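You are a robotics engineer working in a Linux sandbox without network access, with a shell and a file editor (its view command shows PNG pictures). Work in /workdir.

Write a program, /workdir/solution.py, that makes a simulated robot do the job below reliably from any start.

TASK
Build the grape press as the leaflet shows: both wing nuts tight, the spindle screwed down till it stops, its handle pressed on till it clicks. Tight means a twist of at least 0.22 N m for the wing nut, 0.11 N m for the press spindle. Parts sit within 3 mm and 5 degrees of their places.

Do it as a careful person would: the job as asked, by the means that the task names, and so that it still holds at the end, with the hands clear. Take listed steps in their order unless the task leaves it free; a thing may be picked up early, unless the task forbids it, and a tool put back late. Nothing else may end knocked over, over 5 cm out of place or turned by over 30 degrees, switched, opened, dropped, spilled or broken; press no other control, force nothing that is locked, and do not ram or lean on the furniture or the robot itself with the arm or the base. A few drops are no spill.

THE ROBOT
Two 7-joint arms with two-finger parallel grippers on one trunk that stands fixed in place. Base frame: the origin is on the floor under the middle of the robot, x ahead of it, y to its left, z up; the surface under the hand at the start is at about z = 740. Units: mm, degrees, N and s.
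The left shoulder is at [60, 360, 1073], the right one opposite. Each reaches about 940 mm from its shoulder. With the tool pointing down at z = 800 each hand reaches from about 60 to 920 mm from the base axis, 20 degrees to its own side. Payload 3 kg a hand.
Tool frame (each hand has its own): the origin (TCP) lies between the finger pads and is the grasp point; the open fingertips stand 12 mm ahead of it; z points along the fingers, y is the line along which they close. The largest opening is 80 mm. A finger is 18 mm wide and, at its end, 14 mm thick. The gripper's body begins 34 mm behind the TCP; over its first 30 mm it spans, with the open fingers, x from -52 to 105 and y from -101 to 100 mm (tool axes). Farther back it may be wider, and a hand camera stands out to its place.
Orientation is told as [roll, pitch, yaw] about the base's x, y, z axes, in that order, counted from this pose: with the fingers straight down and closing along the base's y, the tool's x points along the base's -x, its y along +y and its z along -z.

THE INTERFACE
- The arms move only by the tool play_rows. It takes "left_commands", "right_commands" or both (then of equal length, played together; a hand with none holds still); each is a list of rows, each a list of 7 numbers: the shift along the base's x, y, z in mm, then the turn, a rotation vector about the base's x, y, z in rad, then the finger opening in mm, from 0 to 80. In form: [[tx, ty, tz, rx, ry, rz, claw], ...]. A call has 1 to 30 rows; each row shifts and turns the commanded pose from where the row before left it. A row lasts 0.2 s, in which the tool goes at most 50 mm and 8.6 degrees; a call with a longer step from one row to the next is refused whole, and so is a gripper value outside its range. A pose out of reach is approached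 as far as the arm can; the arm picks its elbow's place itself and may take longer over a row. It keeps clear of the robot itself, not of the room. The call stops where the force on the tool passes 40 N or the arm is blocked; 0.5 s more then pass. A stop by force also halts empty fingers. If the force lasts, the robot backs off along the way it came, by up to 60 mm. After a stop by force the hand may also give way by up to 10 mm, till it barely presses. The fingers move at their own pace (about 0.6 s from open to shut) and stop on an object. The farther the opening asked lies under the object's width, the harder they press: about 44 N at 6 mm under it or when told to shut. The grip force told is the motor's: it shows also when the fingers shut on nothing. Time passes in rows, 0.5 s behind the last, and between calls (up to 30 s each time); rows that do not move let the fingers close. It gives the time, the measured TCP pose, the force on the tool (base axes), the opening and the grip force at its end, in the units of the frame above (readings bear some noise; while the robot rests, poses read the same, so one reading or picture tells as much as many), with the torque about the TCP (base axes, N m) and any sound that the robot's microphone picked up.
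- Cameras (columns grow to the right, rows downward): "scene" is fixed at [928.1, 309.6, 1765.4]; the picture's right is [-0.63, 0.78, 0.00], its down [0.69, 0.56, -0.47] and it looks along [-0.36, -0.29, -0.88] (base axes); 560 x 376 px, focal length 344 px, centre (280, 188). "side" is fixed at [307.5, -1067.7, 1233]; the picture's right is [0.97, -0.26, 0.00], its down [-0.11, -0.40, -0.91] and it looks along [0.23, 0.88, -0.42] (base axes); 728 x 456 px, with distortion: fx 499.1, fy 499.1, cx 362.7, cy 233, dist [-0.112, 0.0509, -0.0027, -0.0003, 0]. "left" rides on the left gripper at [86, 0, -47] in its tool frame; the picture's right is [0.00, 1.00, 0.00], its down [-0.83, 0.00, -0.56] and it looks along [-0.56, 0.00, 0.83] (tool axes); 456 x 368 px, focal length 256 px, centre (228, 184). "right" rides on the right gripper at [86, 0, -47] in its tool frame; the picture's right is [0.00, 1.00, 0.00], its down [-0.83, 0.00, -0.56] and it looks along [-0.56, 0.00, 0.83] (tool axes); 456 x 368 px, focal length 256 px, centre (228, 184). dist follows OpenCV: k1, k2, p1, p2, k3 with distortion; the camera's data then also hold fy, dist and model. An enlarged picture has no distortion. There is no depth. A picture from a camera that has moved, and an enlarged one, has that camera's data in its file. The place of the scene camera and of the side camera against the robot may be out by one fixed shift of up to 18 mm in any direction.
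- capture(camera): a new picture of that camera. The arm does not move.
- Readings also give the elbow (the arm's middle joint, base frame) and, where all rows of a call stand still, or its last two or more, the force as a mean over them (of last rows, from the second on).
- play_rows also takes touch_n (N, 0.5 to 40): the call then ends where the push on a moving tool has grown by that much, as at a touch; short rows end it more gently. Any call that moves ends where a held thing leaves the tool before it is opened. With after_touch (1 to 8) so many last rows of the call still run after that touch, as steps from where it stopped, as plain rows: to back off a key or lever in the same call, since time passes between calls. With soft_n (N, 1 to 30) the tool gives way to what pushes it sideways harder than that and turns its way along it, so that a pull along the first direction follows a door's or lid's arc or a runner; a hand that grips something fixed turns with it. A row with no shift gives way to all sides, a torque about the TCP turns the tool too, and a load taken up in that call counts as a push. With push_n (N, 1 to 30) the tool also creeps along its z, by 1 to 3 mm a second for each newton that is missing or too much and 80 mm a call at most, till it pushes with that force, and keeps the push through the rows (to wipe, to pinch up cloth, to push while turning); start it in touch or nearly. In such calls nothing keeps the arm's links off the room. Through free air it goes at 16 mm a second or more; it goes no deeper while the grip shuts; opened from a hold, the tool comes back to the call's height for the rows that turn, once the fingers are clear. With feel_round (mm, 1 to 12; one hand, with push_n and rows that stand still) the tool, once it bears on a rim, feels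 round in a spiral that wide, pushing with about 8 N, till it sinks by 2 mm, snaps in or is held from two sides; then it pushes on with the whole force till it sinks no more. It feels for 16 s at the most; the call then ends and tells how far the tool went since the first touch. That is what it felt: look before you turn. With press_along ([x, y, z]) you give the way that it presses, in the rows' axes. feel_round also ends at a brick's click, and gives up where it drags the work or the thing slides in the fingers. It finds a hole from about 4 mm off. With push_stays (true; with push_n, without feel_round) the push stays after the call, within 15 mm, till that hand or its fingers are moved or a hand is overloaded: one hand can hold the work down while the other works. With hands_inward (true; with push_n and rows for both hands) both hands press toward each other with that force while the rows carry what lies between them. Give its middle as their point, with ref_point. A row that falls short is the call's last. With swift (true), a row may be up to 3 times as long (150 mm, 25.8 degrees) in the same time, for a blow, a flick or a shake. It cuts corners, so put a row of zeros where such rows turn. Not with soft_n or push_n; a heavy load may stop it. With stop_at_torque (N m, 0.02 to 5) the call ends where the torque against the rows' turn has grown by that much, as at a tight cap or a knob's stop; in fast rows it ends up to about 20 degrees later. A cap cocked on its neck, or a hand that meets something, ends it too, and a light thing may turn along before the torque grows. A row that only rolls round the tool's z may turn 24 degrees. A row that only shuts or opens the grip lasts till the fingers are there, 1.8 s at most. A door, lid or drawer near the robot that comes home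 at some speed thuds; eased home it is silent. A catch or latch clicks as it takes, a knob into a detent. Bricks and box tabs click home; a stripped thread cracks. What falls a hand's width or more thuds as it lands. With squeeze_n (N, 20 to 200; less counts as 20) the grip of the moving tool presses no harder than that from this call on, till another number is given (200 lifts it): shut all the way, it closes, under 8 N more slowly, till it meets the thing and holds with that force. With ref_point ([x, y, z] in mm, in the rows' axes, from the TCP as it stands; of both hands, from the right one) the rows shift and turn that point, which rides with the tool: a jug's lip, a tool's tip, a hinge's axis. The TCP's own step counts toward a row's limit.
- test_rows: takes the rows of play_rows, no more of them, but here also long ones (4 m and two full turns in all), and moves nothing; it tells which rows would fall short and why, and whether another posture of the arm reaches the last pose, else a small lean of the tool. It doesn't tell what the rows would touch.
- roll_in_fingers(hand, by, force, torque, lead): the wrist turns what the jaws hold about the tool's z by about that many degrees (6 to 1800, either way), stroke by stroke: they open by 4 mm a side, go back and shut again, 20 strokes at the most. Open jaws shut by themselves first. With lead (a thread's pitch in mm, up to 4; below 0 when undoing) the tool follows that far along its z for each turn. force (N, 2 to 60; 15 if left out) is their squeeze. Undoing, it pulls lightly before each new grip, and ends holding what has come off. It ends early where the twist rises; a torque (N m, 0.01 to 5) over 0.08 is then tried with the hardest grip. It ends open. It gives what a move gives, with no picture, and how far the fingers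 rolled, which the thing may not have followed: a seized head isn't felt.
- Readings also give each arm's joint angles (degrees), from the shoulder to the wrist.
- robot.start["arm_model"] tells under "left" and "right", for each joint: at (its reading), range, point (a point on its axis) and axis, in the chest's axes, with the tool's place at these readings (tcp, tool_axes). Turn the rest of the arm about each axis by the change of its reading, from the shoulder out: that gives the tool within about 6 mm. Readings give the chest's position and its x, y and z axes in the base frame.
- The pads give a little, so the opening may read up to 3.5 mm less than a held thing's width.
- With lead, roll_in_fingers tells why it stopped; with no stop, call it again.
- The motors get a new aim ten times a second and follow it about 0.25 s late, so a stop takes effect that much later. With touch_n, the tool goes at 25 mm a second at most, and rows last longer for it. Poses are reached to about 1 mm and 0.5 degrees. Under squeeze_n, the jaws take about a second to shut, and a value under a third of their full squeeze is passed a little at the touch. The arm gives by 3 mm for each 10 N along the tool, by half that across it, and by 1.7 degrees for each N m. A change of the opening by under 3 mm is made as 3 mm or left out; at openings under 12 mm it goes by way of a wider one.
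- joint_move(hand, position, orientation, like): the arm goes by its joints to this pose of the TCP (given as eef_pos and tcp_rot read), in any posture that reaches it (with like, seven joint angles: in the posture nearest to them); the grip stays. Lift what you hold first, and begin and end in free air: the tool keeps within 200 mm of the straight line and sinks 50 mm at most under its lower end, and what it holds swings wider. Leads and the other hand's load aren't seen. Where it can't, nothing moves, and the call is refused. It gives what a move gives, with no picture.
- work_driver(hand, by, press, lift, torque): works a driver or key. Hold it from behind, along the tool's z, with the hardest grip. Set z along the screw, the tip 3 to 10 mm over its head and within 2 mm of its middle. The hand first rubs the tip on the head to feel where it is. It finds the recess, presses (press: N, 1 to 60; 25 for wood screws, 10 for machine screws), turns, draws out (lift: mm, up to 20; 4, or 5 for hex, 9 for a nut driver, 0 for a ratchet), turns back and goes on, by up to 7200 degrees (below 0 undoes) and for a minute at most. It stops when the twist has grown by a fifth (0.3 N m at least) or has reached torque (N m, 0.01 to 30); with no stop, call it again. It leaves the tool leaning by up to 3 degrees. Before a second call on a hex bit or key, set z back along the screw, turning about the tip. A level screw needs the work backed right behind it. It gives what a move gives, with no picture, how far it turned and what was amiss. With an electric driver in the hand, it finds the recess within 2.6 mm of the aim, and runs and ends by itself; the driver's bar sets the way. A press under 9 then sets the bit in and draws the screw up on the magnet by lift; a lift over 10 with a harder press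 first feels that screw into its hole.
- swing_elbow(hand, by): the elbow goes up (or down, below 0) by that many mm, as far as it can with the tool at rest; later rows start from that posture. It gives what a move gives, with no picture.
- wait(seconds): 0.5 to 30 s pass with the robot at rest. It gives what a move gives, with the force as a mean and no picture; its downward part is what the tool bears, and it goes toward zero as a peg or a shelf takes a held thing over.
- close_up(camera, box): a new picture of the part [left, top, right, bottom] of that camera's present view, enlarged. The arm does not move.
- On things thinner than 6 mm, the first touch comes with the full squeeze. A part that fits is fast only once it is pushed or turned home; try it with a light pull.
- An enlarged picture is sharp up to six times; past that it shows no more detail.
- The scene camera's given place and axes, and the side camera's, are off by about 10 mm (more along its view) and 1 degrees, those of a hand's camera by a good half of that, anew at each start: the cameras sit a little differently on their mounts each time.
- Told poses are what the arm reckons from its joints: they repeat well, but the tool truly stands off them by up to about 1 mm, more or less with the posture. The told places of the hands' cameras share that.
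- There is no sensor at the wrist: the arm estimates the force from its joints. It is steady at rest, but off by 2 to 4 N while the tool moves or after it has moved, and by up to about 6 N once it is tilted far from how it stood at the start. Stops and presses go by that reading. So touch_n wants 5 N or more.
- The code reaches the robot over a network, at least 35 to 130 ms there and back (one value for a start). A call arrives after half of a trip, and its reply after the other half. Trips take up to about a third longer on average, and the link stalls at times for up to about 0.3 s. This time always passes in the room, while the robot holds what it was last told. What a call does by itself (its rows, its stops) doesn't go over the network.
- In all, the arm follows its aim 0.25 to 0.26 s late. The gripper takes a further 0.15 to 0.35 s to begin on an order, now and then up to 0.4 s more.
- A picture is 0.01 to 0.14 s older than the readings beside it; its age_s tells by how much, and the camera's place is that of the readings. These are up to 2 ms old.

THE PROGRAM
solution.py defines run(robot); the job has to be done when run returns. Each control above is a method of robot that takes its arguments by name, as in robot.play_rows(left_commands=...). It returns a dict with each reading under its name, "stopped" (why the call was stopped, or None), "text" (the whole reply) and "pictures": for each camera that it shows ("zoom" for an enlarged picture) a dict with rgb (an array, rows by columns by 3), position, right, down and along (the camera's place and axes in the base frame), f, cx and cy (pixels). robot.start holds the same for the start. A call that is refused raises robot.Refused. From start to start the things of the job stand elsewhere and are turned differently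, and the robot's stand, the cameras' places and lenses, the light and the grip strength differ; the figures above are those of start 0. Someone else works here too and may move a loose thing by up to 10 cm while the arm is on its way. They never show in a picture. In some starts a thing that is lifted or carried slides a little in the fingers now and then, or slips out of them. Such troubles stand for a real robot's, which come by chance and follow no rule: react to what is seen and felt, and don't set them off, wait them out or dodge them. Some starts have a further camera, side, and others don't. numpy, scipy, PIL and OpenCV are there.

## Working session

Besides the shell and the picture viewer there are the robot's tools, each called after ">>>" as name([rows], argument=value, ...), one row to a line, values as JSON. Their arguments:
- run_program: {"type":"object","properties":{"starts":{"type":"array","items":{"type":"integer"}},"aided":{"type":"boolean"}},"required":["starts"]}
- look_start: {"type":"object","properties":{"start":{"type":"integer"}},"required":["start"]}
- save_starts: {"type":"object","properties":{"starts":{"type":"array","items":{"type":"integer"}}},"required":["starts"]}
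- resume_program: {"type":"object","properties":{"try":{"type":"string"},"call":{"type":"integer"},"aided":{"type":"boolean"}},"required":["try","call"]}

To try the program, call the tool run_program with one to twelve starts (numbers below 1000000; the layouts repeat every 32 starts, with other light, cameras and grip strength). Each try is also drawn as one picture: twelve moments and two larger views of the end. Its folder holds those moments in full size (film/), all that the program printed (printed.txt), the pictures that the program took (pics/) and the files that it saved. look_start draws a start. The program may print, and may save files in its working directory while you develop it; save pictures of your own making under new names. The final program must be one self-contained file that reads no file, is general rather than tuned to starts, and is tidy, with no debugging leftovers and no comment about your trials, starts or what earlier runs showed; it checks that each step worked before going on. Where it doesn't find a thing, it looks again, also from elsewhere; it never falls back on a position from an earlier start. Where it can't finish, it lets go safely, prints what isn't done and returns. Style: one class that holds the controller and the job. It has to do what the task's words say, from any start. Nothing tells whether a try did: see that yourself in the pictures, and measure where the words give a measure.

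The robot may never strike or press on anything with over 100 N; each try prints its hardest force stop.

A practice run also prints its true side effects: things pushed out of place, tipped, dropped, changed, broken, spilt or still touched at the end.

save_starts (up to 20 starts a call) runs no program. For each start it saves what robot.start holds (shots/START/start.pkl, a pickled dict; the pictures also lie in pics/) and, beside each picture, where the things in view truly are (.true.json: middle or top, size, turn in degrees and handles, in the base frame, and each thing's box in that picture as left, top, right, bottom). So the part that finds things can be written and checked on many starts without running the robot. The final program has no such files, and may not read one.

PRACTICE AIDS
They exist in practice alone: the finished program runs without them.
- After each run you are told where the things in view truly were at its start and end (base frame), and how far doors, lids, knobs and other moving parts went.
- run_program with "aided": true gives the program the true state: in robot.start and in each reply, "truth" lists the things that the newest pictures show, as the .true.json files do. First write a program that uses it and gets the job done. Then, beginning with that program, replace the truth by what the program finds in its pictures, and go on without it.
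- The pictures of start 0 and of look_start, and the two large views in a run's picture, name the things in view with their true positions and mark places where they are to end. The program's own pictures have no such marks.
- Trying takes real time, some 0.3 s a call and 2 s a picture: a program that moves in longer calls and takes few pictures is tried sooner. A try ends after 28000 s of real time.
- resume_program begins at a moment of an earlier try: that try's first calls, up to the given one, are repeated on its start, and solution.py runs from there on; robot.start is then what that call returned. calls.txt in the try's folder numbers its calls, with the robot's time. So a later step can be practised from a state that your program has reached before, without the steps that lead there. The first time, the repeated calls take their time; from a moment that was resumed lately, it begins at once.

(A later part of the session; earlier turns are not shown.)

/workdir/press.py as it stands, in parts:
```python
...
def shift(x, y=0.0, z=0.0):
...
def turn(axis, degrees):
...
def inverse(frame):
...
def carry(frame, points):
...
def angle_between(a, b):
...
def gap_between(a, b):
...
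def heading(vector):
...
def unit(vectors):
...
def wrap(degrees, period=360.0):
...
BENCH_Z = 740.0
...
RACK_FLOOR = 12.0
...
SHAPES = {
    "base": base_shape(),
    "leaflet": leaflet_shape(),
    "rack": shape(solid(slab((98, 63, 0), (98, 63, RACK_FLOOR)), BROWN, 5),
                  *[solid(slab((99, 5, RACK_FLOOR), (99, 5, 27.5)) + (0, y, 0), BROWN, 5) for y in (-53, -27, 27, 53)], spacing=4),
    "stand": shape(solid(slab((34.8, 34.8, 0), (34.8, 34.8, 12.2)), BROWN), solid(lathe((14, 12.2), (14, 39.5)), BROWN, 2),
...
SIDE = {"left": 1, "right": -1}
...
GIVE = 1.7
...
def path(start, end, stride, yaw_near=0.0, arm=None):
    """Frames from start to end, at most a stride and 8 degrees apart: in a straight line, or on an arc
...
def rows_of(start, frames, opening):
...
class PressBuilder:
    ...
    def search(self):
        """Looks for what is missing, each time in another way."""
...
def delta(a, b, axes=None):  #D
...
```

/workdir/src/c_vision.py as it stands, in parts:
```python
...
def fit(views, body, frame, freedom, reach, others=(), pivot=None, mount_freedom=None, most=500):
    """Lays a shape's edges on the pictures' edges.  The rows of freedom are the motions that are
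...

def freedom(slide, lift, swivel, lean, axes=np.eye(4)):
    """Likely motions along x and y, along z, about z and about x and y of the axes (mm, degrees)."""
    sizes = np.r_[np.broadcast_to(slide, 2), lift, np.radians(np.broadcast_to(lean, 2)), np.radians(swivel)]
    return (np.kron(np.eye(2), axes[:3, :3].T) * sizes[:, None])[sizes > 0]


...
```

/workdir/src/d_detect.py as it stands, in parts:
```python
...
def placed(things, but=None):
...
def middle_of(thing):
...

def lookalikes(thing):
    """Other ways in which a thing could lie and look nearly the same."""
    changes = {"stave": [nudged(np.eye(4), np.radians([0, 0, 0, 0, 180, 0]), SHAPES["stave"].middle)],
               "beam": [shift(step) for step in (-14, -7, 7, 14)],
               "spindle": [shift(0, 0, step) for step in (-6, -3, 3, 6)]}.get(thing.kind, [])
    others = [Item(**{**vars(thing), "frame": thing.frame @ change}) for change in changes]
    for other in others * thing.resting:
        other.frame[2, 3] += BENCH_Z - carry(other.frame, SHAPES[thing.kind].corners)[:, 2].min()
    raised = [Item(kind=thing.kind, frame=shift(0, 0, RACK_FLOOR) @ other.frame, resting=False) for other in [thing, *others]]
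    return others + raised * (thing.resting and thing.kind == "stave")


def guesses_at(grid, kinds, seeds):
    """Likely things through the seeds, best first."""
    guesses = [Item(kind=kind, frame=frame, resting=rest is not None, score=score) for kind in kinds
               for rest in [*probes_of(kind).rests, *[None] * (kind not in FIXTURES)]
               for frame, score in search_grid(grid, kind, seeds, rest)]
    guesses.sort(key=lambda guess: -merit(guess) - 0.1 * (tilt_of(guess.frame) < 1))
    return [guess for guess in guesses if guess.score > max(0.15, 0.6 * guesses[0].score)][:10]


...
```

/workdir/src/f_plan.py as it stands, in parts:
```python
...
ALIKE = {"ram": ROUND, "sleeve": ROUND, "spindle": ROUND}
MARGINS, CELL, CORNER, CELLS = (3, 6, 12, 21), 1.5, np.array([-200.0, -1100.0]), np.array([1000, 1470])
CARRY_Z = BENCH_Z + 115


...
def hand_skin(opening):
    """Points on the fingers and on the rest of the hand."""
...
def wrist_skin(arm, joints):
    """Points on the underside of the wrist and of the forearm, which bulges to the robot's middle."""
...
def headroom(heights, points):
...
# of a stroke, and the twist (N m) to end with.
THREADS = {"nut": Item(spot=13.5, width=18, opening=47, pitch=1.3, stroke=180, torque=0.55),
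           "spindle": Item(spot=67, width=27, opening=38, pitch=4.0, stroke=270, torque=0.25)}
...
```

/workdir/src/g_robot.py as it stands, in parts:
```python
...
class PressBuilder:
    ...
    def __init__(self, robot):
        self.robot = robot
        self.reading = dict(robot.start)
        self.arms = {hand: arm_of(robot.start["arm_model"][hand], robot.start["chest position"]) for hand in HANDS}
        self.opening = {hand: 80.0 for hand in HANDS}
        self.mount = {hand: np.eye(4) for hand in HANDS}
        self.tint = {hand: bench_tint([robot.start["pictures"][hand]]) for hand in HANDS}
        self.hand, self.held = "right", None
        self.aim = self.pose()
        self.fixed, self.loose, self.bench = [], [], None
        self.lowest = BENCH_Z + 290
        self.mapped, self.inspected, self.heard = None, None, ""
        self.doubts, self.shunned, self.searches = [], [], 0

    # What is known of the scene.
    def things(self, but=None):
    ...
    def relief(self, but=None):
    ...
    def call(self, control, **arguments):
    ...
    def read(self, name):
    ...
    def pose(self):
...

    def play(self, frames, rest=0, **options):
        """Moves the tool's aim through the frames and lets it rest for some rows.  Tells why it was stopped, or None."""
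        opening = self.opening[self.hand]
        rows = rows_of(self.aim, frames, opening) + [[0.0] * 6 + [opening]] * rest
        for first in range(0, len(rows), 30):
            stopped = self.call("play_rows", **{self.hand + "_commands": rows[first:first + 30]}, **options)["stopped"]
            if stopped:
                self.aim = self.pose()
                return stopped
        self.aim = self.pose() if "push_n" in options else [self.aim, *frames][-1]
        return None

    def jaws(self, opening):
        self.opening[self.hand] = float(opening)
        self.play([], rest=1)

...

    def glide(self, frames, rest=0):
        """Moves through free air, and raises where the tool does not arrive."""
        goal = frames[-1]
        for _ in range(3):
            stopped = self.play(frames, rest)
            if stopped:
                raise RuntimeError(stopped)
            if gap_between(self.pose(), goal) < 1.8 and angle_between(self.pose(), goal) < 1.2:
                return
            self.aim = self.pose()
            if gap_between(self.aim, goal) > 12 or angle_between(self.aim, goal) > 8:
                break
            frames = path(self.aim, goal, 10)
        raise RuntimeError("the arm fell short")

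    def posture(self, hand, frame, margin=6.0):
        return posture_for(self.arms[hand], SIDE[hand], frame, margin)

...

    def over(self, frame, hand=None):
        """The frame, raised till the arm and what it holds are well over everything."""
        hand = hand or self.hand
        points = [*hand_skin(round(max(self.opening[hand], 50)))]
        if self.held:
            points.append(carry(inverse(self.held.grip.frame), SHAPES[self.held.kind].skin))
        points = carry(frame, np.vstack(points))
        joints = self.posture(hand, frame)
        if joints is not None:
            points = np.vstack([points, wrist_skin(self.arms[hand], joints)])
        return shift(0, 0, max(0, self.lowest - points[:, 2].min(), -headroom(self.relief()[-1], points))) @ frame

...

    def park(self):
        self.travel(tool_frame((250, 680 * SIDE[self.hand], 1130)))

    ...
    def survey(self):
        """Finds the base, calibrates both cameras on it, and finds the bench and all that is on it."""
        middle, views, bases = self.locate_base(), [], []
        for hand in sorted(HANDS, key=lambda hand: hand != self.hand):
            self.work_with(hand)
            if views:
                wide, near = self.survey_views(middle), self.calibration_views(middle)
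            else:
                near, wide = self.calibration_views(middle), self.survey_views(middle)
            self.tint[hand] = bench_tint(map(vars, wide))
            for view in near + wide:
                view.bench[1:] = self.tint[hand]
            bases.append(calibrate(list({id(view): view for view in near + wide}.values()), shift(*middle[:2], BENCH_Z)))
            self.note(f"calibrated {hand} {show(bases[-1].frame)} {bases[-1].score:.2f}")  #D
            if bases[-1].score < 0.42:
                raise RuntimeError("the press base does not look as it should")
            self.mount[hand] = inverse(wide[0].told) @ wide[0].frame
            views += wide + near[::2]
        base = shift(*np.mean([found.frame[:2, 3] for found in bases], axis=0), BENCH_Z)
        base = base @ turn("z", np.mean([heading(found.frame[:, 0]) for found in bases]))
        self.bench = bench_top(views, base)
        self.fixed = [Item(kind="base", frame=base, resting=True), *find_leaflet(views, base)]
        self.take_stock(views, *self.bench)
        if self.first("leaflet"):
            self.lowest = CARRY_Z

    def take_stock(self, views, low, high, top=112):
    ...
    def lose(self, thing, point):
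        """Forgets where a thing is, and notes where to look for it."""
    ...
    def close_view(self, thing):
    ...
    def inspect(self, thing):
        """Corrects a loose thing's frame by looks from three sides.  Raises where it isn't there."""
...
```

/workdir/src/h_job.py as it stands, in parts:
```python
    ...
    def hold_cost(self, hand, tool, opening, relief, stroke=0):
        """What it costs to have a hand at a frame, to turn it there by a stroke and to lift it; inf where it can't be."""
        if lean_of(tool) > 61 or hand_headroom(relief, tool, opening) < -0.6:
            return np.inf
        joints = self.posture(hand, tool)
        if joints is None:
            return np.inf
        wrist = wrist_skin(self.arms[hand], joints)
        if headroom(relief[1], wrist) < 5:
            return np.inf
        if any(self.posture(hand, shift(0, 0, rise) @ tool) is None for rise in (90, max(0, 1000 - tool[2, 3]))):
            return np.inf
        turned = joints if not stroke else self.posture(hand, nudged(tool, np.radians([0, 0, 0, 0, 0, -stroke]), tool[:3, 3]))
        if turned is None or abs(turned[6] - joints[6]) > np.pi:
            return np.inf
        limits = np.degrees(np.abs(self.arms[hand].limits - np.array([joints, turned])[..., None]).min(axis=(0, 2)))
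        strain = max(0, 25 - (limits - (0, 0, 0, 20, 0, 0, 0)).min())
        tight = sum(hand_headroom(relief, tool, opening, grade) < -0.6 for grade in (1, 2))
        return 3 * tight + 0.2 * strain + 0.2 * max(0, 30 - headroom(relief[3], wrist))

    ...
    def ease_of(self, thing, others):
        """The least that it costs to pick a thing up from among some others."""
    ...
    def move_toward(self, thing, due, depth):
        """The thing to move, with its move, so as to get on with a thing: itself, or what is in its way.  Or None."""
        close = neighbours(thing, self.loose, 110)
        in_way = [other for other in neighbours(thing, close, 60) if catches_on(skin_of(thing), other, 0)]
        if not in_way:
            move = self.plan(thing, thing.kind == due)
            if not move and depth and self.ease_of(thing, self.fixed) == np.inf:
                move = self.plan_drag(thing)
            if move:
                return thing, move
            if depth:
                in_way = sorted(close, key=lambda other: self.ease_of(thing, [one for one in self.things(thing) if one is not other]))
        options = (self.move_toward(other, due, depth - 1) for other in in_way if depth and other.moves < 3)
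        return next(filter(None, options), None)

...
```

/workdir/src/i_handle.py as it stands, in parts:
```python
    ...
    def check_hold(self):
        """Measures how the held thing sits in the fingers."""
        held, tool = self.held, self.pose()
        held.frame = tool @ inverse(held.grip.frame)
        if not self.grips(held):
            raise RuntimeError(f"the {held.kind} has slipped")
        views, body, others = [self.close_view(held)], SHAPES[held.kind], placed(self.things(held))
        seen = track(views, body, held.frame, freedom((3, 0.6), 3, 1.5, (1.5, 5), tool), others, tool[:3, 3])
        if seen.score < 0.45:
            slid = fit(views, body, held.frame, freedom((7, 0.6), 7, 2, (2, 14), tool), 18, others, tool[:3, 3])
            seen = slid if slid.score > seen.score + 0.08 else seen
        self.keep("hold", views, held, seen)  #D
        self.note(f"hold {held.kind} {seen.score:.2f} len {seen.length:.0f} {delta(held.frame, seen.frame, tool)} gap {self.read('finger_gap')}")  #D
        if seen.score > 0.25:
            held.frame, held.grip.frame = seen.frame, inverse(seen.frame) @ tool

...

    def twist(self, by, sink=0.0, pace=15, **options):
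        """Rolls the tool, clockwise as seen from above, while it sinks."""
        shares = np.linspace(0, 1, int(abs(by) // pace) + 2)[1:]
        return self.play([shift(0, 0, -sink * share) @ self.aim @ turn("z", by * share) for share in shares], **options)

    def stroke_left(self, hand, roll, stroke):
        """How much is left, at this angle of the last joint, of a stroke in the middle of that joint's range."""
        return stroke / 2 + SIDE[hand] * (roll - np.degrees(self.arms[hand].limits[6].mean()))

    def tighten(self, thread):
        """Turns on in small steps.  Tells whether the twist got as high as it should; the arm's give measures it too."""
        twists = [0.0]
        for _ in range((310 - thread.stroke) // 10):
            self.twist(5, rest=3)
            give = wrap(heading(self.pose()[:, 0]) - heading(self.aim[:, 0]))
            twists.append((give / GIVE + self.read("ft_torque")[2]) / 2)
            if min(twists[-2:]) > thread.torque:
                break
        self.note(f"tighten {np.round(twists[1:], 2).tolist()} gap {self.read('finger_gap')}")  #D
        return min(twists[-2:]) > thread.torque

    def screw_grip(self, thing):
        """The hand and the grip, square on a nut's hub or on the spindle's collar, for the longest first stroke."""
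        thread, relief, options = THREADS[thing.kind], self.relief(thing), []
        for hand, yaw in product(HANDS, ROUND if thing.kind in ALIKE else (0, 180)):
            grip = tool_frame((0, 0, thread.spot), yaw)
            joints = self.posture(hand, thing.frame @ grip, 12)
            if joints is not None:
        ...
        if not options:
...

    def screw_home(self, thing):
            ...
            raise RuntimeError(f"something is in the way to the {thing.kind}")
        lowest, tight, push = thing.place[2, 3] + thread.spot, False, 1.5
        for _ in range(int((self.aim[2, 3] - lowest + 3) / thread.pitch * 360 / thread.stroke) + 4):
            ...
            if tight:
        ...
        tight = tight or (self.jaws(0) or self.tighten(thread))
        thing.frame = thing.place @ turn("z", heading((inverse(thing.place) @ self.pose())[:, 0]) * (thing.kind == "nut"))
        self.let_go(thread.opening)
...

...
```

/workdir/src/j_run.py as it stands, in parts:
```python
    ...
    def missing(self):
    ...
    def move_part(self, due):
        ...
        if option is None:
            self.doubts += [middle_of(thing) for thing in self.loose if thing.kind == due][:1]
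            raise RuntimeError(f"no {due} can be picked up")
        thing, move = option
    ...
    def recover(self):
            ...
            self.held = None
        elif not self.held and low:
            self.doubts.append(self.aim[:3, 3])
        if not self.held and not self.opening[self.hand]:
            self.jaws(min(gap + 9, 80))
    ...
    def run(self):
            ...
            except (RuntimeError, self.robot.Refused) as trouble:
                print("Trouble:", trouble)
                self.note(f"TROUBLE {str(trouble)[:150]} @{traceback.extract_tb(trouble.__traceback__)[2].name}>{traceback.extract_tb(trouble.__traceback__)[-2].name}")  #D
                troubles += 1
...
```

```bash
cd /workdir && cat > tmp/ed.py <<'E'
def sub(f, a, b, n=1):
    p='/workdir/src/'+f; s=open(p).read()
    assert s.count(a)>=1, (f, a[:60])
    assert n!=1 or s.count(a)==1, (f, 'many', a[:60])
    open(p,'w').write(s.replace(a,b))
def cut(f, a, b, new):
    """replace from a up to (not including) b"""
    p='/workdir/src/'+f; s=open(p).read()
    i=s.index(a); j=s.index(b,i+1) if b else len(s)
    open(p,'w').write(s[:i]+new+s[j:])
E
cd tmp && cat > e1.py <<'E'
from ed import *
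cut('g_robot.py','    def play(self','    def jaws','''    def play(self, frames, rest=0, **options):
        """Moves the tool's aim through the frames and lets it rest for some rows.  Tells why it was stopped, or None."""
        opening = self.opening[self.hand]
        rows = rows_of(self.aim, frames, opening) + [[0.0] * 6 + [opening]] * rest
        for first in range(0, len(rows), 30):
            reply = self.call("play_rows", **{self.hand + "_commands": rows[first:first + 30]}, **options)
            if reply["stopped"] or "out of reach" in reply["text"]:
                self.aim = self.pose()
                if not reply["stopped"]:
                    raise RuntimeError("the arm fell short")
                return reply["stopped"]
        self.aim = self.pose() if "push_n" in options else [self.aim, *frames][-1]
        return None

''')
cut('g_robot.py','    def glide','    def posture','''    def glide(self, frames, rest=0):
        """Moves through free air, and raises where the tool does not arrive."""
        stopped = self.play(frames, rest)
        if stopped or gap_between(self.pose(), self.aim) > 5 or angle_between(self.pose(), self.aim) > 3:
            raise RuntimeError(stopped or "the arm is held up")

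''')
cut('g_robot.py','    def over(self','    def park','''    def safe_level(self):
        """The level that is over all loose things, wherever they may be."""
        if self.first("leaflet") is None:
            return BENCH_Z + 290
        tops = [carry(thing.frame, SHAPES[thing.kind].corners)[:, 2].max() for thing in self.loose if thing is not self.held]
        tops += [BENCH_Z + SHAPES[kind].corners[:, 2].max() for kind in ("stand", *self.missing())]
        return min(max(tops), BENCH_Z + 95) + 20

    def over(self, frame):
        """The frame, raised till the arm and what it holds are well over everything."""
        points = [*hand_skin(round(max(self.opening[self.hand], 50)))]
        if self.held:
            points.append(carry(inverse(self.held.grip.frame), SHAPES[self.held.kind].skin))
        points = carry(frame, np.vstack(points))
        joints = self.posture(self.hand, frame)
        if joints is not None:
            points = np.vstack([points, wrist_skin(self.arms[self.hand], joints)])
        return shift(0, 0, max(0, self.safe_level() - points[:, 2].min(), -headroom(self.relief(self.held)[-1], points))) @ frame

    def travel(self, goal, rest=0):
        """Takes the tool round the shoulder and over all that is in the way, to a frame that is over everything."""
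        start, posture, self.bound_for = self.aim, self.posture(self.hand, goal), goal
        roll = 0.0 if posture is None else np.degrees(posture[6]) - self.read("joint angles")[6]
        frames = [start, *path(start, goal, 38, SIDE[self.hand] * roll, self.arms[self.hand])]
        rises, rows = np.array([self.over(frame)[2, 3] - frame[2, 3] for frame in frames]), np.arange(len(frames))
        needs = np.where(rises > 2, rises + [frame[2, 3] for frame in frames], 0)
        heights = (needs - 25 * np.maximum(np.abs(rows - rows[:, None]) - 1, 0)).max(axis=1)
        frames = [shift(0, 0, max(0, height - frame[2, 3])) @ frame for frame, height in zip(frames, heights)]
        self.glide(path(start, frames[0], 20) + frames[1:] + path(frames[-1], goal, 20), rest)

''')
sub('g_robot.py','''        self.lowest = BENCH_Z + 290
''','')
sub('g_robot.py','''        if self.first("leaflet"):
            self.lowest = CARRY_Z
''','')
sub('f_plan.py','CARRY_Z = BENCH_Z + 115\n','')
sub('g_robot.py','self.doubts, self.shunned, self.searches = [], [], 0','self.doubts, self.shunned, self.searches = [], [], 0\n        self.bound_for, self.balks = self.aim, []')
sub('h_job.py','''        joints = self.posture(hand, tool)
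        if joints is None:
            return np.inf
''','''        body = carry(tool, hand_skin(opening)[1][::5])[:, :2]
        aside = min(np.linalg.norm(body - arm.shoulder[:2], axis=1).min() - (115 if side == hand else 140) for side, arm in self.arms.items())
        joints = self.posture(hand, tool)
        if joints is None or aside < 0:
            return np.inf
''')
sub('h_job.py','''        return 3 * tight + 0.2 * strain + 0.2 * max(0, 30 - headroom(relief[3], wrist))''',
'''        balks = sum(side == hand and np.linalg.norm((frame - tool)[:2, 3]) < 30 and angle_between(frame, tool) < 25 for side, frame in self.balks)
        return 3 * tight + 0.2 * strain + 0.2 * max(0, 30 - headroom(relief[3], wrist)) + 0.1 * max(0, 60 - aside) + 15 * balks''')
sub('h_job.py','''            if depth:
                in_way = sorted(''','''            if depth and self.ease_of(thing, self.fixed) < self.ease_of(thing, self.things(thing)):
                in_way = sorted(''')
sub('c_vision.py','''def freedom(slide''','''def fit_held(views, body, frame, tool, swivel, others):
    """A fit of a thing between the pads, where it may have slid down or swung."""
    down = unit(np.cross(tool[:3, 1], np.cross(tool[:3, 1], (0, 0, 1))))
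    tries = [(0, 1, 1.5, 3), (0, 3, 10, 14), *[(slide, 1.5, 2, 4) for slide in (3.5, 7, 10.5, 14)]]
    fits = [fit(views, body, shift(slide * down) @ frame, freedom((play, 0.4), play, swivel, (0.4, swing), tool), reach, others, tool[:3, 3])
            for slide, play, swing, reach in tries]
    return max(fits, key=lambda found: found.score + 0.03 * (found is fits[0]))


def freedom(slide''')
cut('i_handle.py','        views, body, others = [self.close_view(held)]','        self.keep("hold"','''        views = [self.close_view(held)]
        seen = fit_held(views, SHAPES[held.kind], held.frame, tool, 2 if held.kind in ("nut", "handle") else 0.3, placed(self.things(held)))
''')
sub('f_plan.py','spot=13.5','spot=16')
cut('i_handle.py','    def twist(self','    def stroke_left','''    def twist(self, by, sink=0.0, pace=15):
        """The frames that roll the tool, clockwise as seen from above, while it sinks."""
        shares = np.linspace(0, 1, int(abs(by) // pace) + 2)[1:]
        return [shift(0, 0, -sink * share) @ self.aim @ turn("z", by * share) for share in shares]

''')
cut('i_handle.py','    def tighten(self','    def screw_grip','''    def tighten(self, thread):
        """Turns on in small steps.  Tells whether the twist got as high as it should; the arm's give measures it too."""
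        twists = [0.0]
        told = []  #D
        for _ in range((310 - thread.stroke) // 10):
            self.play(self.twist(5), rest=3)
            give = wrap(heading(self.pose()[:, 0]) - heading(self.aim[:, 0]))
            twists.append((give / GIVE + self.read("ft_torque")[2]) / 2)
            told.append(f"{give / GIVE:.2f}/{self.read('ft_torque')[2]:.2f}")  #D
            if min(twists[-2:]) > thread.torque:
                break
        self.note(f"tighten {' '.join(told)} gap {self.read('finger_gap')}")  #D
        return min(twists[-2:]) > thread.torque

''')
cut('i_handle.py','        lowest, tight, push =','        thing.frame = thing.place @ turn("z", heading((inverse(thing.place) @ self.pose())','''        lowest, tight, turned = thing.place[2, 3] + thread.spot, False, 0
        top = max(self.aim[2, 3] - 1, lowest)
        while not tight and turned < (top - lowest + 3) / thread.pitch * 360:
            by = self.stroke_left(hand, self.read("joint angles")[6], thread.stroke)
            if by < 25:
                self.jaws(thread.opening)
                back = -thread.stroke + by * (thing.kind in ALIKE)
                self.glide([shift(0, 0, 2) @ frame for frame in self.twist(back, pace=23)] + self.twist(back, pace=360))
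                by -= back
            self.jaws(0)
            if not -5 < self.read("finger_gap") - thread.width < 8:
                raise RuntimeError(f"the fingers missed the {thing.kind}")
            sink = self.aim[2, 3] - max(lowest, top - (turned + by) * thread.pitch / 360)
            if self.play(self.twist(by, sink), stop_at_torque=0.1 + thread.torque * 0.6):
                tight = self.tighten(thread)
            turned += max(10, by - self.stroke_left(hand, self.read("joint angles")[6], thread.stroke))
        self.note(f"turned {turned:.0f} tight {tight}")  #D
        tight = tight or self.tighten(thread)
''')
cut('d_detect.py','def lookalikes','def guesses_at','''def lookalikes(thing):
    """Other ways in which a thing could lie and look nearly the same."""
    def flip(axis, height):
        return shift(0, 0, height) @ turn(axis, 180) @ shift(0, 0, -height)

    changes = {"stave": [flip("y", 47.5)], "beam": [flip("x", 9), *[shift(step) for step in (-14, -7, 7, 14)]],
               "handle": [flip("x", 11.7)], "spindle": [shift(0, 0, step) for step in (-6, -3, 3, 6)]}.get(thing.kind, [])
    others = [Item(**{**vars(thing), "frame": thing.frame @ change}) for change in changes]
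    propped = [Item(kind=thing.kind, frame=shift(0, 0, RACK_FLOOR * (thing.kind == "stave")) @ other.frame, resting=False)
               for other in [thing, *others[:1]] * thing.resting]
    for other in others * thing.resting:
        other.frame[2, 3] += BENCH_Z - carry(other.frame, SHAPES[thing.kind].corners)[:, 2].min()
    return others + propped


''')
sub('j_run.py','''            self.doubts += [middle_of(thing) for thing in self.loose if thing.kind == due][:1]
''','''            stuck = next(thing for thing in self.loose if thing.kind == due)
            if stuck is not self.inspected:
                return self.inspect(stuck)
            self.lose(stuck, middle_of(stuck))
''')
sub('j_run.py','''        elif not self.held and low:
            self.doubts.append(self.aim[:3, 3])
''','''        else:
            self.balks.append((self.hand, self.bound_for))
            self.doubts += [self.aim[:3, 3]] * bool(low and not self.held)
''')
sub('j_run.py','''                print("Trouble:", trouble)
''','')
E
python e1.py && cd .. && python -c "import dev" && cd tmp && cat > hold.py <<'E'
from loadS import *
import glob
for run in sys.argv[1:]:
  for f in sorted(glob.glob(f'/workdir/runs/{run}/kept/*_hold.pkl'),key=lambda f:int(f.split('/')[-1].split('_')[0])):
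    views,(held,old),things=pickle.load(open(f,'rb'))
    tool=held.frame@held.grip.frame; t=time.time()
    seen=fit_held(views,SHAPES[held.kind],held.frame,tool,2 if held.kind in('nut','handle') else .3,placed([x for x in things if x is not held]))
    D=seen.frame@inverse(old.frame); 
    if np.linalg.norm(carry(D,old.frame[:3,3])-old.frame[:3,3])>0.8 or angle_between(seen.frame,old.frame)>1.2 or seen.score<.4:
        print(run,f.split('/')[-1],held.kind,'%.2f'%old.score,delta(held.frame,old.frame,tool),'%.2f'%seen.score,delta(held.frame,seen.frame,tool),'%.1fs'%(time.time()-t))
E
OMP_NUM_THREADS=1 python hold.py 025_start9 025_start11 025_start19
```

```text
025_start11 164_hold.pkl stave 0.66 d[-1.2 0.4 0.3|0.2 4.9 0.6] 0.78 d[-1.3 0.4 8.9|-0.0 0.2 0.1] 0.1s
025_start11 169_hold.pkl stave 0.67 d[-0.2 -0.1 -0.1|0.2 0.3 -0.1] 0.72 d[-0.7 -0.3 10.0|-0.0 -1.3 -0.0] 0.1s
025_start11 182_hold.pkl stave 0.68 d[0.1 -0.0 0.1|0.0 -0.1 -0.0] 0.72 d[-0.8 -0.0 6.7|-0.1 -3.1 -0.0] 0.1s
025_start11 195_hold.pkl stave 0.44 d[-0.0 -0.4 7.0|0.2 -6.2 -1.0] 0.45 d[-1.5 -0.5 7.9|0.1 -3.5 -0.1] 0.1s
025_start11 247_hold.pkl stave 0.78 d[0.5 0.1 0.4|-0.3 0.5 0.1] 0.84 d[0.8 0.1 1.2|-0.3 -0.0 -0.0] 0.1s
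025_start11 338_hold.pkl stave 0.65 d[0.2 0.3 -0.6|-0.3 0.1 -2.4] 0.56 d[-0.1 -0.2 -0.4|0.1 0.1 -0.0] 0.1s
025_start11 381_hold.pkl stave 0.65 d[0.1 0.0 -0.7|-0.3 0.3 -2.3] 0.57 d[0.0 -0.5 -0.7|0.3 0.4 0.0] 0.1s
025_start11 472_hold.pkl stave 0.23 d[-0.4 0.1 -0.1|0.1 -0.1 0.1] 0.25 d[-0.3 0.3 -0.5|0.1 -0.8 0.0] 0.1s
025_start11 528_hold.pkl stave 0.48 d[1.3 0.7 -1.2|-1.8 -0.5 -1.4] 0.42 d[0.8 0.5 -0.8|0.0 0.4 -0.1] 0.1s
025_start11 556_hold.pkl stave 0.57 d[0.9 1.4 -0.8|0.0 -0.5 -2.6] 0.51 d[0.5 0.8 -0.6|-0.3 -0.3 0.0] 0.1s
025_start11 568_hold.pkl stave 0.56 d[-0.3 -0.2 0.3|0.2 -0.1 -0.1] 0.59 d[0.0 -0.4 0.4|0.0 0.3 -0.0] 0.1s
```

```bash
cd /workdir && cat > tmp/sm.py <<'E'
"""sm.py RUNPREFIX [pattern]: summary of logs"""
import sys,glob,re
pat=re.compile(sys.argv[2] if len(sys.argv)>2 else 'TROUBLE|CRASH|Error|FELT|DRAG|gone')
for d in sorted(glob.glob(f'/workdir/runs/{sys.argv[1]}*'),key=lambda d:int(d.split('start')[-1])):
    L=open(d+'/log.txt').read().split('\n'); n=int(d.split('start')[-1])
    print('##',d.split('/')[-1],'L%d'%(n%32),'mounted',sum('MOUNTED' in l for l in L),'|',open(d+'/printed.txt').read().strip()[-80:].replace('\n',' '))
    last=None;k=0;out=0
    for l in L:
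        if pat.search(l):
            l=re.sub(r'stopped in row \d+ \((\w+) hand\): ',r'\1 ',l); l=re.sub(r'(; the commanded pose[^@]*| \(the readings[^@]*)',' ',l)
            key=l.split(' ',2)[-1]
            if key==last: k+=1; continue
            if k: print('   x',k)
            k=0; last=key; out+=1
            if out<=int(sys.argv[3] if len(sys.argv)>3 else 10): print('  ',l[:170])
    if k: print('   x',k)
E
```

```text
(no output)
```

>>> run_program(starts=[32,33,34,35,36,37,38,39])

```text
start 32: the program ran to its end; ended at 1452 s after 1265 calls; force stops 0; side effects: none; picture: runs/026_start32/film.png
truly, at the start (base frame, mm): oak stave middle [728.0, 267.0, 787.0], turned -107.0 degrees; oak stave middle [571.0, 333.0, 787.0], turned 1.0 degrees; oak stave middle [480.0, 23.0, 787.0], turned 68.0 degrees; oak stave middle [494.0, 317.0, 787.0], turned 36.0 degrees; oak stave middle [449.0, 110.0, 787.0], turned 80.0 degrees; oak stave middle [773.0, 99.0, 787.0], turned -43.0 degrees; oak stave middle [422.0, 19.0, 787.0], turned -101.0 degrees; oak stave middle [698.0, 87.0, 787.0], turned 23.0 degrees; wooden ram middle [747.0, 177.0, 781.0], turned -173.0 degrees; iron hoop middle [824.0, -228.0, 748.0], turned 42.0 degrees; spacer sleeve middle [779.0, -16.0, 758.0], turned -32.0 degrees; spacer sleeve middle [656.0, -245.0, 758.0], turned -83.0 degrees; oak crossbeam middle [448.0, -314.0, 752.0], turned -82.0 degrees; wing nut middle [476.0, -146.0, 750.0], turned -31.0 degrees; wing nut middle [602.0, -250.0, 750.0], turned 140.0 degrees; press spindle middle [492.0, -366.0, 760.0], turned -56.0 degrees
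truly, at the end (base frame, mm): oak stave middle [656.0, -54.0, 829.0], turned -22.0 degrees; oak stave middle [618.0, -54.0, 830.0], turned -157.0 degrees; oak stave middle [591.0, -81.0, 829.0], turned 67.0 degrees; oak stave middle [656.0, -146.0, 829.0], turned -157.0 degrees; oak stave middle [684.0, -81.0, 829.0], turned 112.0 degrees; oak stave middle [683.0, -119.0, 829.0], turned -112.0 degrees; oak stave middle [618.0, -147.0, 829.0], turned 158.0 degrees; oak stave middle [591.0, -119.0, 829.0], turned 112.0 degrees; wooden ram middle [638.0, -100.0, 845.0], turned 37.0 degrees; iron hoop middle [638.0, -101.0, 869.0], turned -90.0 degrees; spacer sleeve middle [637.0, -3.0, 873.0], turned -31.0 degrees; spacer sleeve middle [637.0, -199.0, 873.0], turned -158.0 degrees; oak crossbeam middle [638.0, -99.0, 903.0], turned -90.0 degrees; wing nut middle [637.0, -198.0, 923.0], turned 149.0 degrees; wing nut middle [602.0, -250.0, 750.0], turned 140.0 degrees; press spindle middle [775.0, -345.0, 751.0], turned 165.0 degrees
Not done: nut, spindle, handle

start 33: the program ran to its end; ended at 1266 s after 994 calls; force stops 0; side effects: none; picture: runs/026_start33/film.png
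truly, at the start (base frame, mm): oak stave middle [373.0, 464.0, 787.0], turned -115.0 degrees; oak stave middle [568.0, 508.0, 787.0], turned 146.0 degrees; oak stave middle [660.0, 223.0, 787.0], turned -171.0 degrees; oak stave middle [364.0, 143.0, 787.0], turned -106.0 degrees; oak stave middle [482.0, 227.0, 791.0], turned 103.0 degrees; oak stave middle [659.0, 420.0, 787.0], turned 120.0 degrees; oak stave middle [411.0, 205.0, 787.0], turned 154.0 degrees; oak stave middle [511.0, 544.0, 787.0], turned -3.0 degrees; wooden ram middle [673.0, 293.0, 781.0], turned -4.0 degrees; iron hoop middle [759.0, 3.0, 748.0], turned -162.0 degrees; spacer sleeve middle [578.0, -59.0, 758.0], turned 116.0 degrees; spacer sleeve middle [776.0, -311.0, 758.0], turned -172.0 degrees; oak crossbeam middle [357.0, -155.0, 752.0], turned -86.0 degrees; wing nut middle [394.0, 52.0, 750.0], turned -150.0 degrees; wing nut middle [368.0, -1.0, 750.0], turned -14.0 degrees; press spindle middle [485.0, -338.0, 751.0], turned 130.0 degrees
truly, at the end (base frame, mm): oak stave middle [518.0, 54.0, 829.0], turned -23.0 degrees; oak stave middle [557.0, 146.0, 829.0], turned 157.0 degrees; oak stave middle [491.0, 81.0, 829.0], turned -67.0 degrees; oak stave middle [583.0, 119.0, 829.0], turned -68.0 degrees; oak stave middle [518.0, 146.0, 830.0], turned -158.0 degrees; oak stave middle [583.0, 81.0, 830.0], turned 67.0 degrees; oak stave middle [491.0, 119.0, 829.0], turned -112.0 degrees; oak stave middle [556.0, 54.0, 829.0], turned 23.0 degrees; wooden ram middle [536.0, 100.0, 845.0], turned 26.0 degrees; iron hoop middle [538.0, 99.0, 869.0], turned 90.0 degrees; spacer sleeve middle [537.0, 198.0, 873.0], turned 34.0 degrees; spacer sleeve middle [537.0, 2.0, 873.0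], turned 38.0 degrees; oak crossbeam middle [537.0, 101.0, 903.0], turned -90.0 degrees; wing nut middle [394.0, 52.0, 750.0], turned -150.0 degrees; wing nut middle [537.0, 2.0, 922.0], turned -51.0 degrees; press spindle middle [485.0, -338.0, 751.0], turned 130.0 degrees
Not done: nut, spindle, handle

start 34: the program ran to its end; ended at 1658 s after 1518 calls; force stops 0; side effects: none; picture: runs/026_start34/film.png
truly, at the start (base frame, mm): oak stave middle [478.0, 420.0, 787.0], turned 74.0 degrees; oak stave middle [489.0, 293.0, 755.0], turned 80.0 degrees; oak stave middle [443.0, 167.0, 787.0], turned -79.0 degrees; oak stave middle [776.0, 419.0, 787.0], turned 85.0 degrees; oak stave middle [488.0, 507.0, 787.0], turned -32.0 degrees; oak stave middle [799.0, 270.0, 787.0], turned -7.0 degrees; oak stave middle [776.0, 64.0, 787.0], turned 26.0 degrees; oak stave middle [442.0, 33.0, 787.0], turned 135.0 degrees; wooden ram middle [717.0, 287.0, 781.0], turned 93.0 degrees; iron hoop middle [706.0, -120.0, 748.0], turned -7.0 degrees; spacer sleeve middle [574.0, -41.0, 758.0], turned -163.0 degrees; spacer sleeve middle [834.0, -93.0, 758.0], turned 27.0 degrees; oak crossbeam middle [536.0, -238.0, 752.0], turned -82.0 degrees; wing nut middle [803.0, -250.0, 750.0], turned -81.0 degrees; wing nut middle [508.0, 211.0, 750.0], turned 126.0 degrees; press spindle middle [773.0, -30.0, 751.0], turned -103.0 degrees
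truly, at the end (base frame, mm): oak stave middle [656.0, 146.0, 830.0], turned -22.0 degrees; oak stave middle [618.0, 54.0, 829.0], turned -22.0 degrees; oak stave middle [618.0, 146.0, 829.0], turned -158.0 degrees; oak stave middle [591.0, 81.0, 829.0], turned -68.0 degrees; oak stave middle [656.0, 54.0, 829.0], turned 22.0 degrees; oak stave middle [684.0, 81.0, 830.0], turned -112.0 degrees; oak stave middle [591.0, 119.0, 829.0], turned 68.0 degrees; oak stave middle [683.0, 119.0, 829.0], turned -67.0 degrees; wooden ram middle [638.0, 101.0, 845.0], turned 109.0 degrees; iron hoop middle [637.0, 101.0, 869.0], turned -90.0 degrees; spacer sleeve middle [637.0, 2.0, 873.0], turned -174.0 degrees; spacer sleeve middle [637.0, 197.0, 873.0], turned 42.0 degrees; oak crossbeam middle [638.0, 101.0, 903.0], turned 90.0 degrees; wing nut middle [637.0, 2.0, 926.0], turned -150.0 degrees; wing nut middle [576.0, 580.0, 750.0], turned 30.0 degrees; press spindle middle [753.0, 553.0, 751.0], turned -150.0 degrees
Not done: nut, spindle, handle

start 35: the program ran to its end; ended at 1854 s after 1604 calls; force stops 0; side effects: none; picture: runs/026_start35/film.png
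truly, at the start (base frame, mm): oak stave middle [551.0, 126.0, 787.0], turned 25.0 degrees; oak stave middle [613.0, 432.0, 799.0], turned -164.0 degrees; oak stave middle [712.0, 234.0, 787.0], turned -24.0 degrees; oak stave middle [726.0, 417.0, 787.0], turned 30.0 degrees; oak stave middle [491.0, 132.0, 787.0], turned -141.0 degrees; oak stave middle [610.0, 265.0, 799.0], turned 142.0 degrees; oak stave middle [806.0, 240.0, 787.0], turned 117.0 degrees; oak stave middle [623.0, 494.0, 787.0], turned 28.0 degrees; wooden ram middle [490.0, 332.0, 781.0], turned 3.0 degrees; iron hoop middle [728.0, -179.0, 748.0], turned -12.0 degrees; spacer sleeve middle [486.0, -172.0, 758.0], turned -114.0 degrees; spacer sleeve middle [817.0, 77.0, 758.0], turned -3.0 degrees; oak crossbeam middle [539.0, -158.0, 752.0], turned -93.0 degrees; wing nut middle [582.0, -385.0, 750.0], turned -96.0 degrees; wing nut middle [621.0, -325.0, 750.0], turned -41.0 degrees; press spindle middle [759.0, -351.0, 761.0], turned -84.0 degrees
truly, at the end (base frame, mm): oak stave middle [733.0, 69.0, 829.0], turned -68.0 degrees; oak stave middle [706.0, 96.0, 829.0], turned -23.0 degrees; oak stave middle [668.0, 4.0, 829.0], turned 158.0 degrees; oak stave middle [641.0, 69.0, 829.0], turned -113.0 degrees; oak stave middle [706.0, 4.0, 830.0], turned -158.0 degrees; oak stave middle [641.0, 31.0, 829.0], turned 112.0 degrees; oak stave middle [733.0, 31.0, 829.0], turned 68.0 degrees; oak stave middle [668.0, 96.0, 829.0], turned -158.0 degrees; wooden ram middle [686.0, 51.0, 845.0], turned 4.0 degrees; iron hoop middle [687.0, 51.0, 869.0], turned 90.0 degrees; spacer sleeve middle [686.0, 148.0, 873.0], turned 96.0 degrees; spacer sleeve middle [688.0, -48.0, 873.0], turned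 -96.0 degrees; oak crossbeam middle [686.0, 50.0, 903.0], turned -90.0 degrees; wing nut middle [582.0, -385.0, 750.0], turned -96.0 degrees; wing nut middle [687.0, -48.0, 920.0], turned -146.0 degrees; press spindle middle [759.0, -351.0, 761.0], turned -84.0 degrees
Not done: nut, spindle, handle

start 36: the program ran to its end; ended at 1568 s after 1440 calls; force stops 0; side effects: none; picture: runs/026_start36/film.png
truly, at the start (base frame, mm): oak stave middle [458.0, 270.0, 787.0], turned 6.0 degrees; oak stave middle [532.0, 504.0, 787.0], turned -102.0 degrees; oak stave middle [472.0, 468.0, 787.0], turned -143.0 degrees; oak stave middle [652.0, 266.0, 787.0], turned 155.0 degrees; oak stave middle [798.0, 279.0, 787.0], turned -119.0 degrees; oak stave middle [513.0, 156.0, 787.0], turned 103.0 degrees; oak stave middle [448.0, 218.0, 787.0], turned -48.0 degrees; oak stave middle [430.0, 48.0, 787.0], turned -172.0 degrees; wooden ram middle [763.0, 144.0, 781.0], turned 121.0 degrees; iron hoop middle [762.0, -159.0, 748.0], turned -101.0 degrees; spacer sleeve middle [446.0, -84.0, 758.0], turned -68.0 degrees; spacer sleeve middle [796.0, -28.0, 758.0], turned 101.0 degrees; oak crossbeam middle [522.0, -266.0, 752.0], turned -114.0 degrees; wing nut middle [636.0, -132.0, 750.0], turned 52.0 degrees; wing nut middle [476.0, 82.0, 750.0], turned -116.0 degrees; press spindle middle [740.0, 34.0, 751.0], turned 9.0 degrees
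truly, at the end (base frame, mm): oak stave middle [591.0, 81.0, 829.0], turned 112.0 degrees; oak stave middle [656.0, 146.0, 829.0], turned 157.0 degrees; oak stave middle [618.0, 146.0, 829.0], turned 23.0 degrees; oak stave middle [656.0, 54.0, 830.0], turned 23.0 degrees; oak stave middle [683.0, 81.0, 830.0], turned 67.0 degrees; oak stave middle [683.0, 119.0, 829.0], turned 112.0 degrees; oak stave middle [617.0, 54.0, 829.0], turned 158.0 degrees; oak stave middle [591.0, 119.0, 829.0], turned -112.0 degrees; wooden ram middle [637.0, 100.0, 845.0], turned 151.0 degrees; iron hoop middle [636.0, 101.0, 869.0], turned -90.0 degrees; spacer sleeve middle [637.0, 198.0, 873.0], turned -68.0 degrees; spacer sleeve middle [637.0, 1.0, 873.0], turned 27.0 degrees; oak crossbeam middle [637.0, 100.0, 903.0], turned -90.0 degrees; wing nut middle [637.0, 2.0, 922.0], turned 37.0 degrees; wing nut middle [476.0, 82.0, 750.0], turned -116.0 degrees; press spindle middle [596.0, -397.0, 751.0], turned -16.0 degrees
Not done: nut, spindle, handle

start 37: the program ran to its end; ended at 1552 s after 1526 calls; force stops 0; side effects: none; picture: runs/026_start37/film.png
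truly, at the start (base frame, mm): oak stave middle [851.0, 193.0, 787.0], turned 19.0 degrees; oak stave middle [488.0, 277.0, 787.0], turned -154.0 degrees; oak stave middle [507.0, 132.0, 787.0], turned 25.0 degrees; oak stave middle [598.0, 2.0, 787.0], turned -111.0 degrees; oak stave middle [501.0, 167.0, 787.0], turned 2.0 degrees; oak stave middle [647.0, 380.0, 787.0], turned -97.0 degrees; oak stave middle [540.0, 351.0, 787.0], turned -87.0 degrees; oak stave middle [712.0, 231.0, 787.0], turned 51.0 degrees; wooden ram middle [798.0, 281.0, 781.0], turned -105.0 degrees; iron hoop middle [689.0, -271.0, 748.0], turned 30.0 degrees; spacer sleeve middle [511.0, -156.0, 758.0], turned -172.0 degrees; spacer sleeve middle [936.0, -366.0, 758.0], turned -170.0 degrees; oak crossbeam middle [512.0, -320.0, 752.0], turned -90.0 degrees; wing nut middle [881.0, -121.0, 750.0], turned -57.0 degrees; wing nut middle [538.0, -67.0, 750.0], turned 31.0 degrees; press spindle middle [605.0, -322.0, 751.0], turned -63.0 degrees
truly, at the end (base frame, mm): oak stave middle [706.0, -4.0, 829.0], turned 158.0 degrees; oak stave middle [641.0, -31.0, 829.0], turned 68.0 degrees; oak stave middle [706.0, -96.0, 829.0], turned -158.0 degrees; oak stave middle [733.0, -31.0, 829.0], turned -68.0 degrees; oak stave middle [733.0, -69.0, 829.0], turned 67.0 degrees; oak stave middle [668.0, -4.0, 829.0], turned 22.0 degrees; oak stave middle [668.0, -96.0, 829.0], turned 157.0 degrees; oak stave middle [641.0, -69.0, 829.0], turned 113.0 degrees; wooden ram middle [687.0, -49.0, 845.0], turned 105.0 degrees; iron hoop middle [688.0, -50.0, 869.0], turned 90.0 degrees; spacer sleeve middle [687.0, -148.0, 873.0], turned 34.0 degrees; spacer sleeve middle [687.0, 49.0, 873.0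], turned -171.0 degrees; oak crossbeam middle [687.0, -50.0, 903.0], turned 90.0 degrees; wing nut middle [687.0, -148.0, 925.0], turned -55.0 degrees; wing nut middle [538.0, -67.0, 750.0], turned 31.0 degrees; press spindle middle [613.0, -448.0, 752.0], turned -6.0 degrees
Not done: nut, spindle, handle

start 38: the program ran to its end; ended at 1662 s after 1332 calls; force stops 0; side effects: none; picture: runs/026_start38/film.png
truly, at the start (base frame, mm): oak stave middle [220.0, 180.0, 787.0], turned 4.0 degrees; oak stave middle [426.0, 153.0, 787.0], turned -129.0 degrees; oak stave middle [473.0, 201.0, 787.0], turned 139.0 degrees; oak stave middle [538.0, 151.0, 787.0], turned -43.0 degrees; oak stave middle [450.0, 331.0, 787.0], turned -14.0 degrees; oak stave middle [484.0, 404.0, 787.0], turned 149.0 degrees; oak stave middle [282.0, 334.0, 787.0], turned 77.0 degrees; oak stave middle [243.0, -77.0, 787.0], turned 114.0 degrees; wooden ram middle [332.0, -32.0, 781.0], turned 64.0 degrees; iron hoop middle [644.0, -110.0, 748.0], turned -14.0 degrees; spacer sleeve middle [402.0, -392.0, 758.0], turned 138.0 degrees; spacer sleeve middle [605.0, -324.0, 758.0], turned -61.0 degrees; oak crossbeam middle [262.0, -270.0, 752.0], turned -90.0 degrees; wing nut middle [212.0, -225.0, 750.0], turned -103.0 degrees; wing nut middle [416.0, -208.0, 750.0], turned 77.0 degrees; press spindle middle [561.0, -195.0, 758.0], turned 24.0 degrees
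truly, at the end (base frame, mm): oak stave middle [418.0, 46.0, 829.0], turned -158.0 degrees; oak stave middle [391.0, 19.0, 829.0], turned -113.0 degrees; oak stave middle [456.0, -46.0, 830.0], turned 22.0 degrees; oak stave middle [455.0, 45.0, 830.0], turned -23.0 degrees; oak stave middle [483.0, 19.0, 829.0], turned -68.0 degrees; oak stave middle [391.0, -20.0, 830.0], turned 113.0 degrees; oak stave middle [418.0, -45.0, 830.0], turned -22.0 degrees; oak stave middle [483.0, -19.0, 830.0], turned 67.0 degrees; wooden ram middle [436.0, 1.0, 845.0], turned -177.0 degrees; iron hoop middle [436.0, 2.0, 869.0], turned 90.0 degrees; spacer sleeve middle [437.0, -97.0, 873.0], turned -10.0 degrees; spacer sleeve middle [437.0, 97.0, 873.0], turned 159.0 degrees; oak crossbeam middle [437.0, 1.0, 903.0], turned -90.0 degrees; wing nut middle [212.0, -225.0, 750.0], turned -103.0 degrees; wing nut middle [437.0, 98.0, 921.0], turned -148.0 degrees; press spindle middle [561.0, -195.0, 758.0], turned 24.0 degrees
Not done: nut, spindle, handle

start 39: the program ran to its end; ended at 1796 s after 1633 calls; force stops 0; side effects: none; picture: runs/026_start39/film.png
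truly, at the start (base frame, mm): oak stave middle [615.0, 340.0, 787.0], turned 154.0 degrees; oak stave middle [686.0, 163.0, 747.0], turned -86.0 degrees; oak stave middle [361.0, 91.0, 787.0], turned 12.0 degrees; oak stave middle [341.0, 171.0, 787.0], turned -69.0 degrees; oak stave middle [581.0, 504.0, 787.0], turned -31.0 degrees; oak stave middle [617.0, 431.0, 787.0], turned 121.0 degrees; oak stave middle [352.0, 316.0, 787.0], turned -85.0 degrees; oak stave middle [413.0, 530.0, 787.0], turned -28.0 degrees; wooden ram middle [680.0, 246.0, 781.0], turned -4.0 degrees; iron hoop middle [674.0, -89.0, 748.0], turned 117.0 degrees; spacer sleeve middle [507.0, 234.0, 758.0], turned -67.0 degrees; spacer sleeve middle [396.0, 17.0, 758.0], turned -176.0 degrees; oak crossbeam middle [410.0, -168.0, 752.0], turned -101.0 degrees; wing nut middle [501.0, -93.0, 750.0], turned 124.0 degrees; wing nut middle [347.0, -7.0, 750.0], turned -50.0 degrees; press spindle middle [682.0, -359.0, 751.0], turned -150.0 degrees
truly, at the end (base frame, mm): oak stave middle [491.0, 81.0, 829.0], turned 113.0 degrees; oak stave middle [518.0, 54.0, 829.0], turned -23.0 degrees; oak stave middle [518.0, 146.0, 829.0], turned -158.0 degrees; oak stave middle [583.0, 119.0, 829.0], turned -68.0 degrees; oak stave middle [491.0, 119.0, 829.0], turned 67.0 degrees; oak stave middle [583.0, 81.0, 829.0], turned 68.0 degrees; oak stave middle [556.0, 54.0, 829.0], turned 23.0 degrees; oak stave middle [556.0, 146.0, 829.0], turned -22.0 degrees; wooden ram middle [537.0, 99.0, 845.0], turned 26.0 degrees; iron hoop middle [537.0, 100.0, 869.0], turned 90.0 degrees; spacer sleeve middle [537.0, 199.0, 873.0], turned 38.0 degrees; spacer sleeve middle [537.0, 1.0, 873.0], turned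 -175.0 degrees; oak crossbeam middle [536.0, 100.0, 903.0], turned -90.0 degrees; wing nut middle [501.0, -93.0, 750.0], turned 124.0 degrees; wing nut middle [537.0, 2.0, 926.0], turned 37.0 degrees; press spindle middle [682.0, -359.0, 751.0], turned -150.0 degrees
Not done: nut, spindle, handle
```

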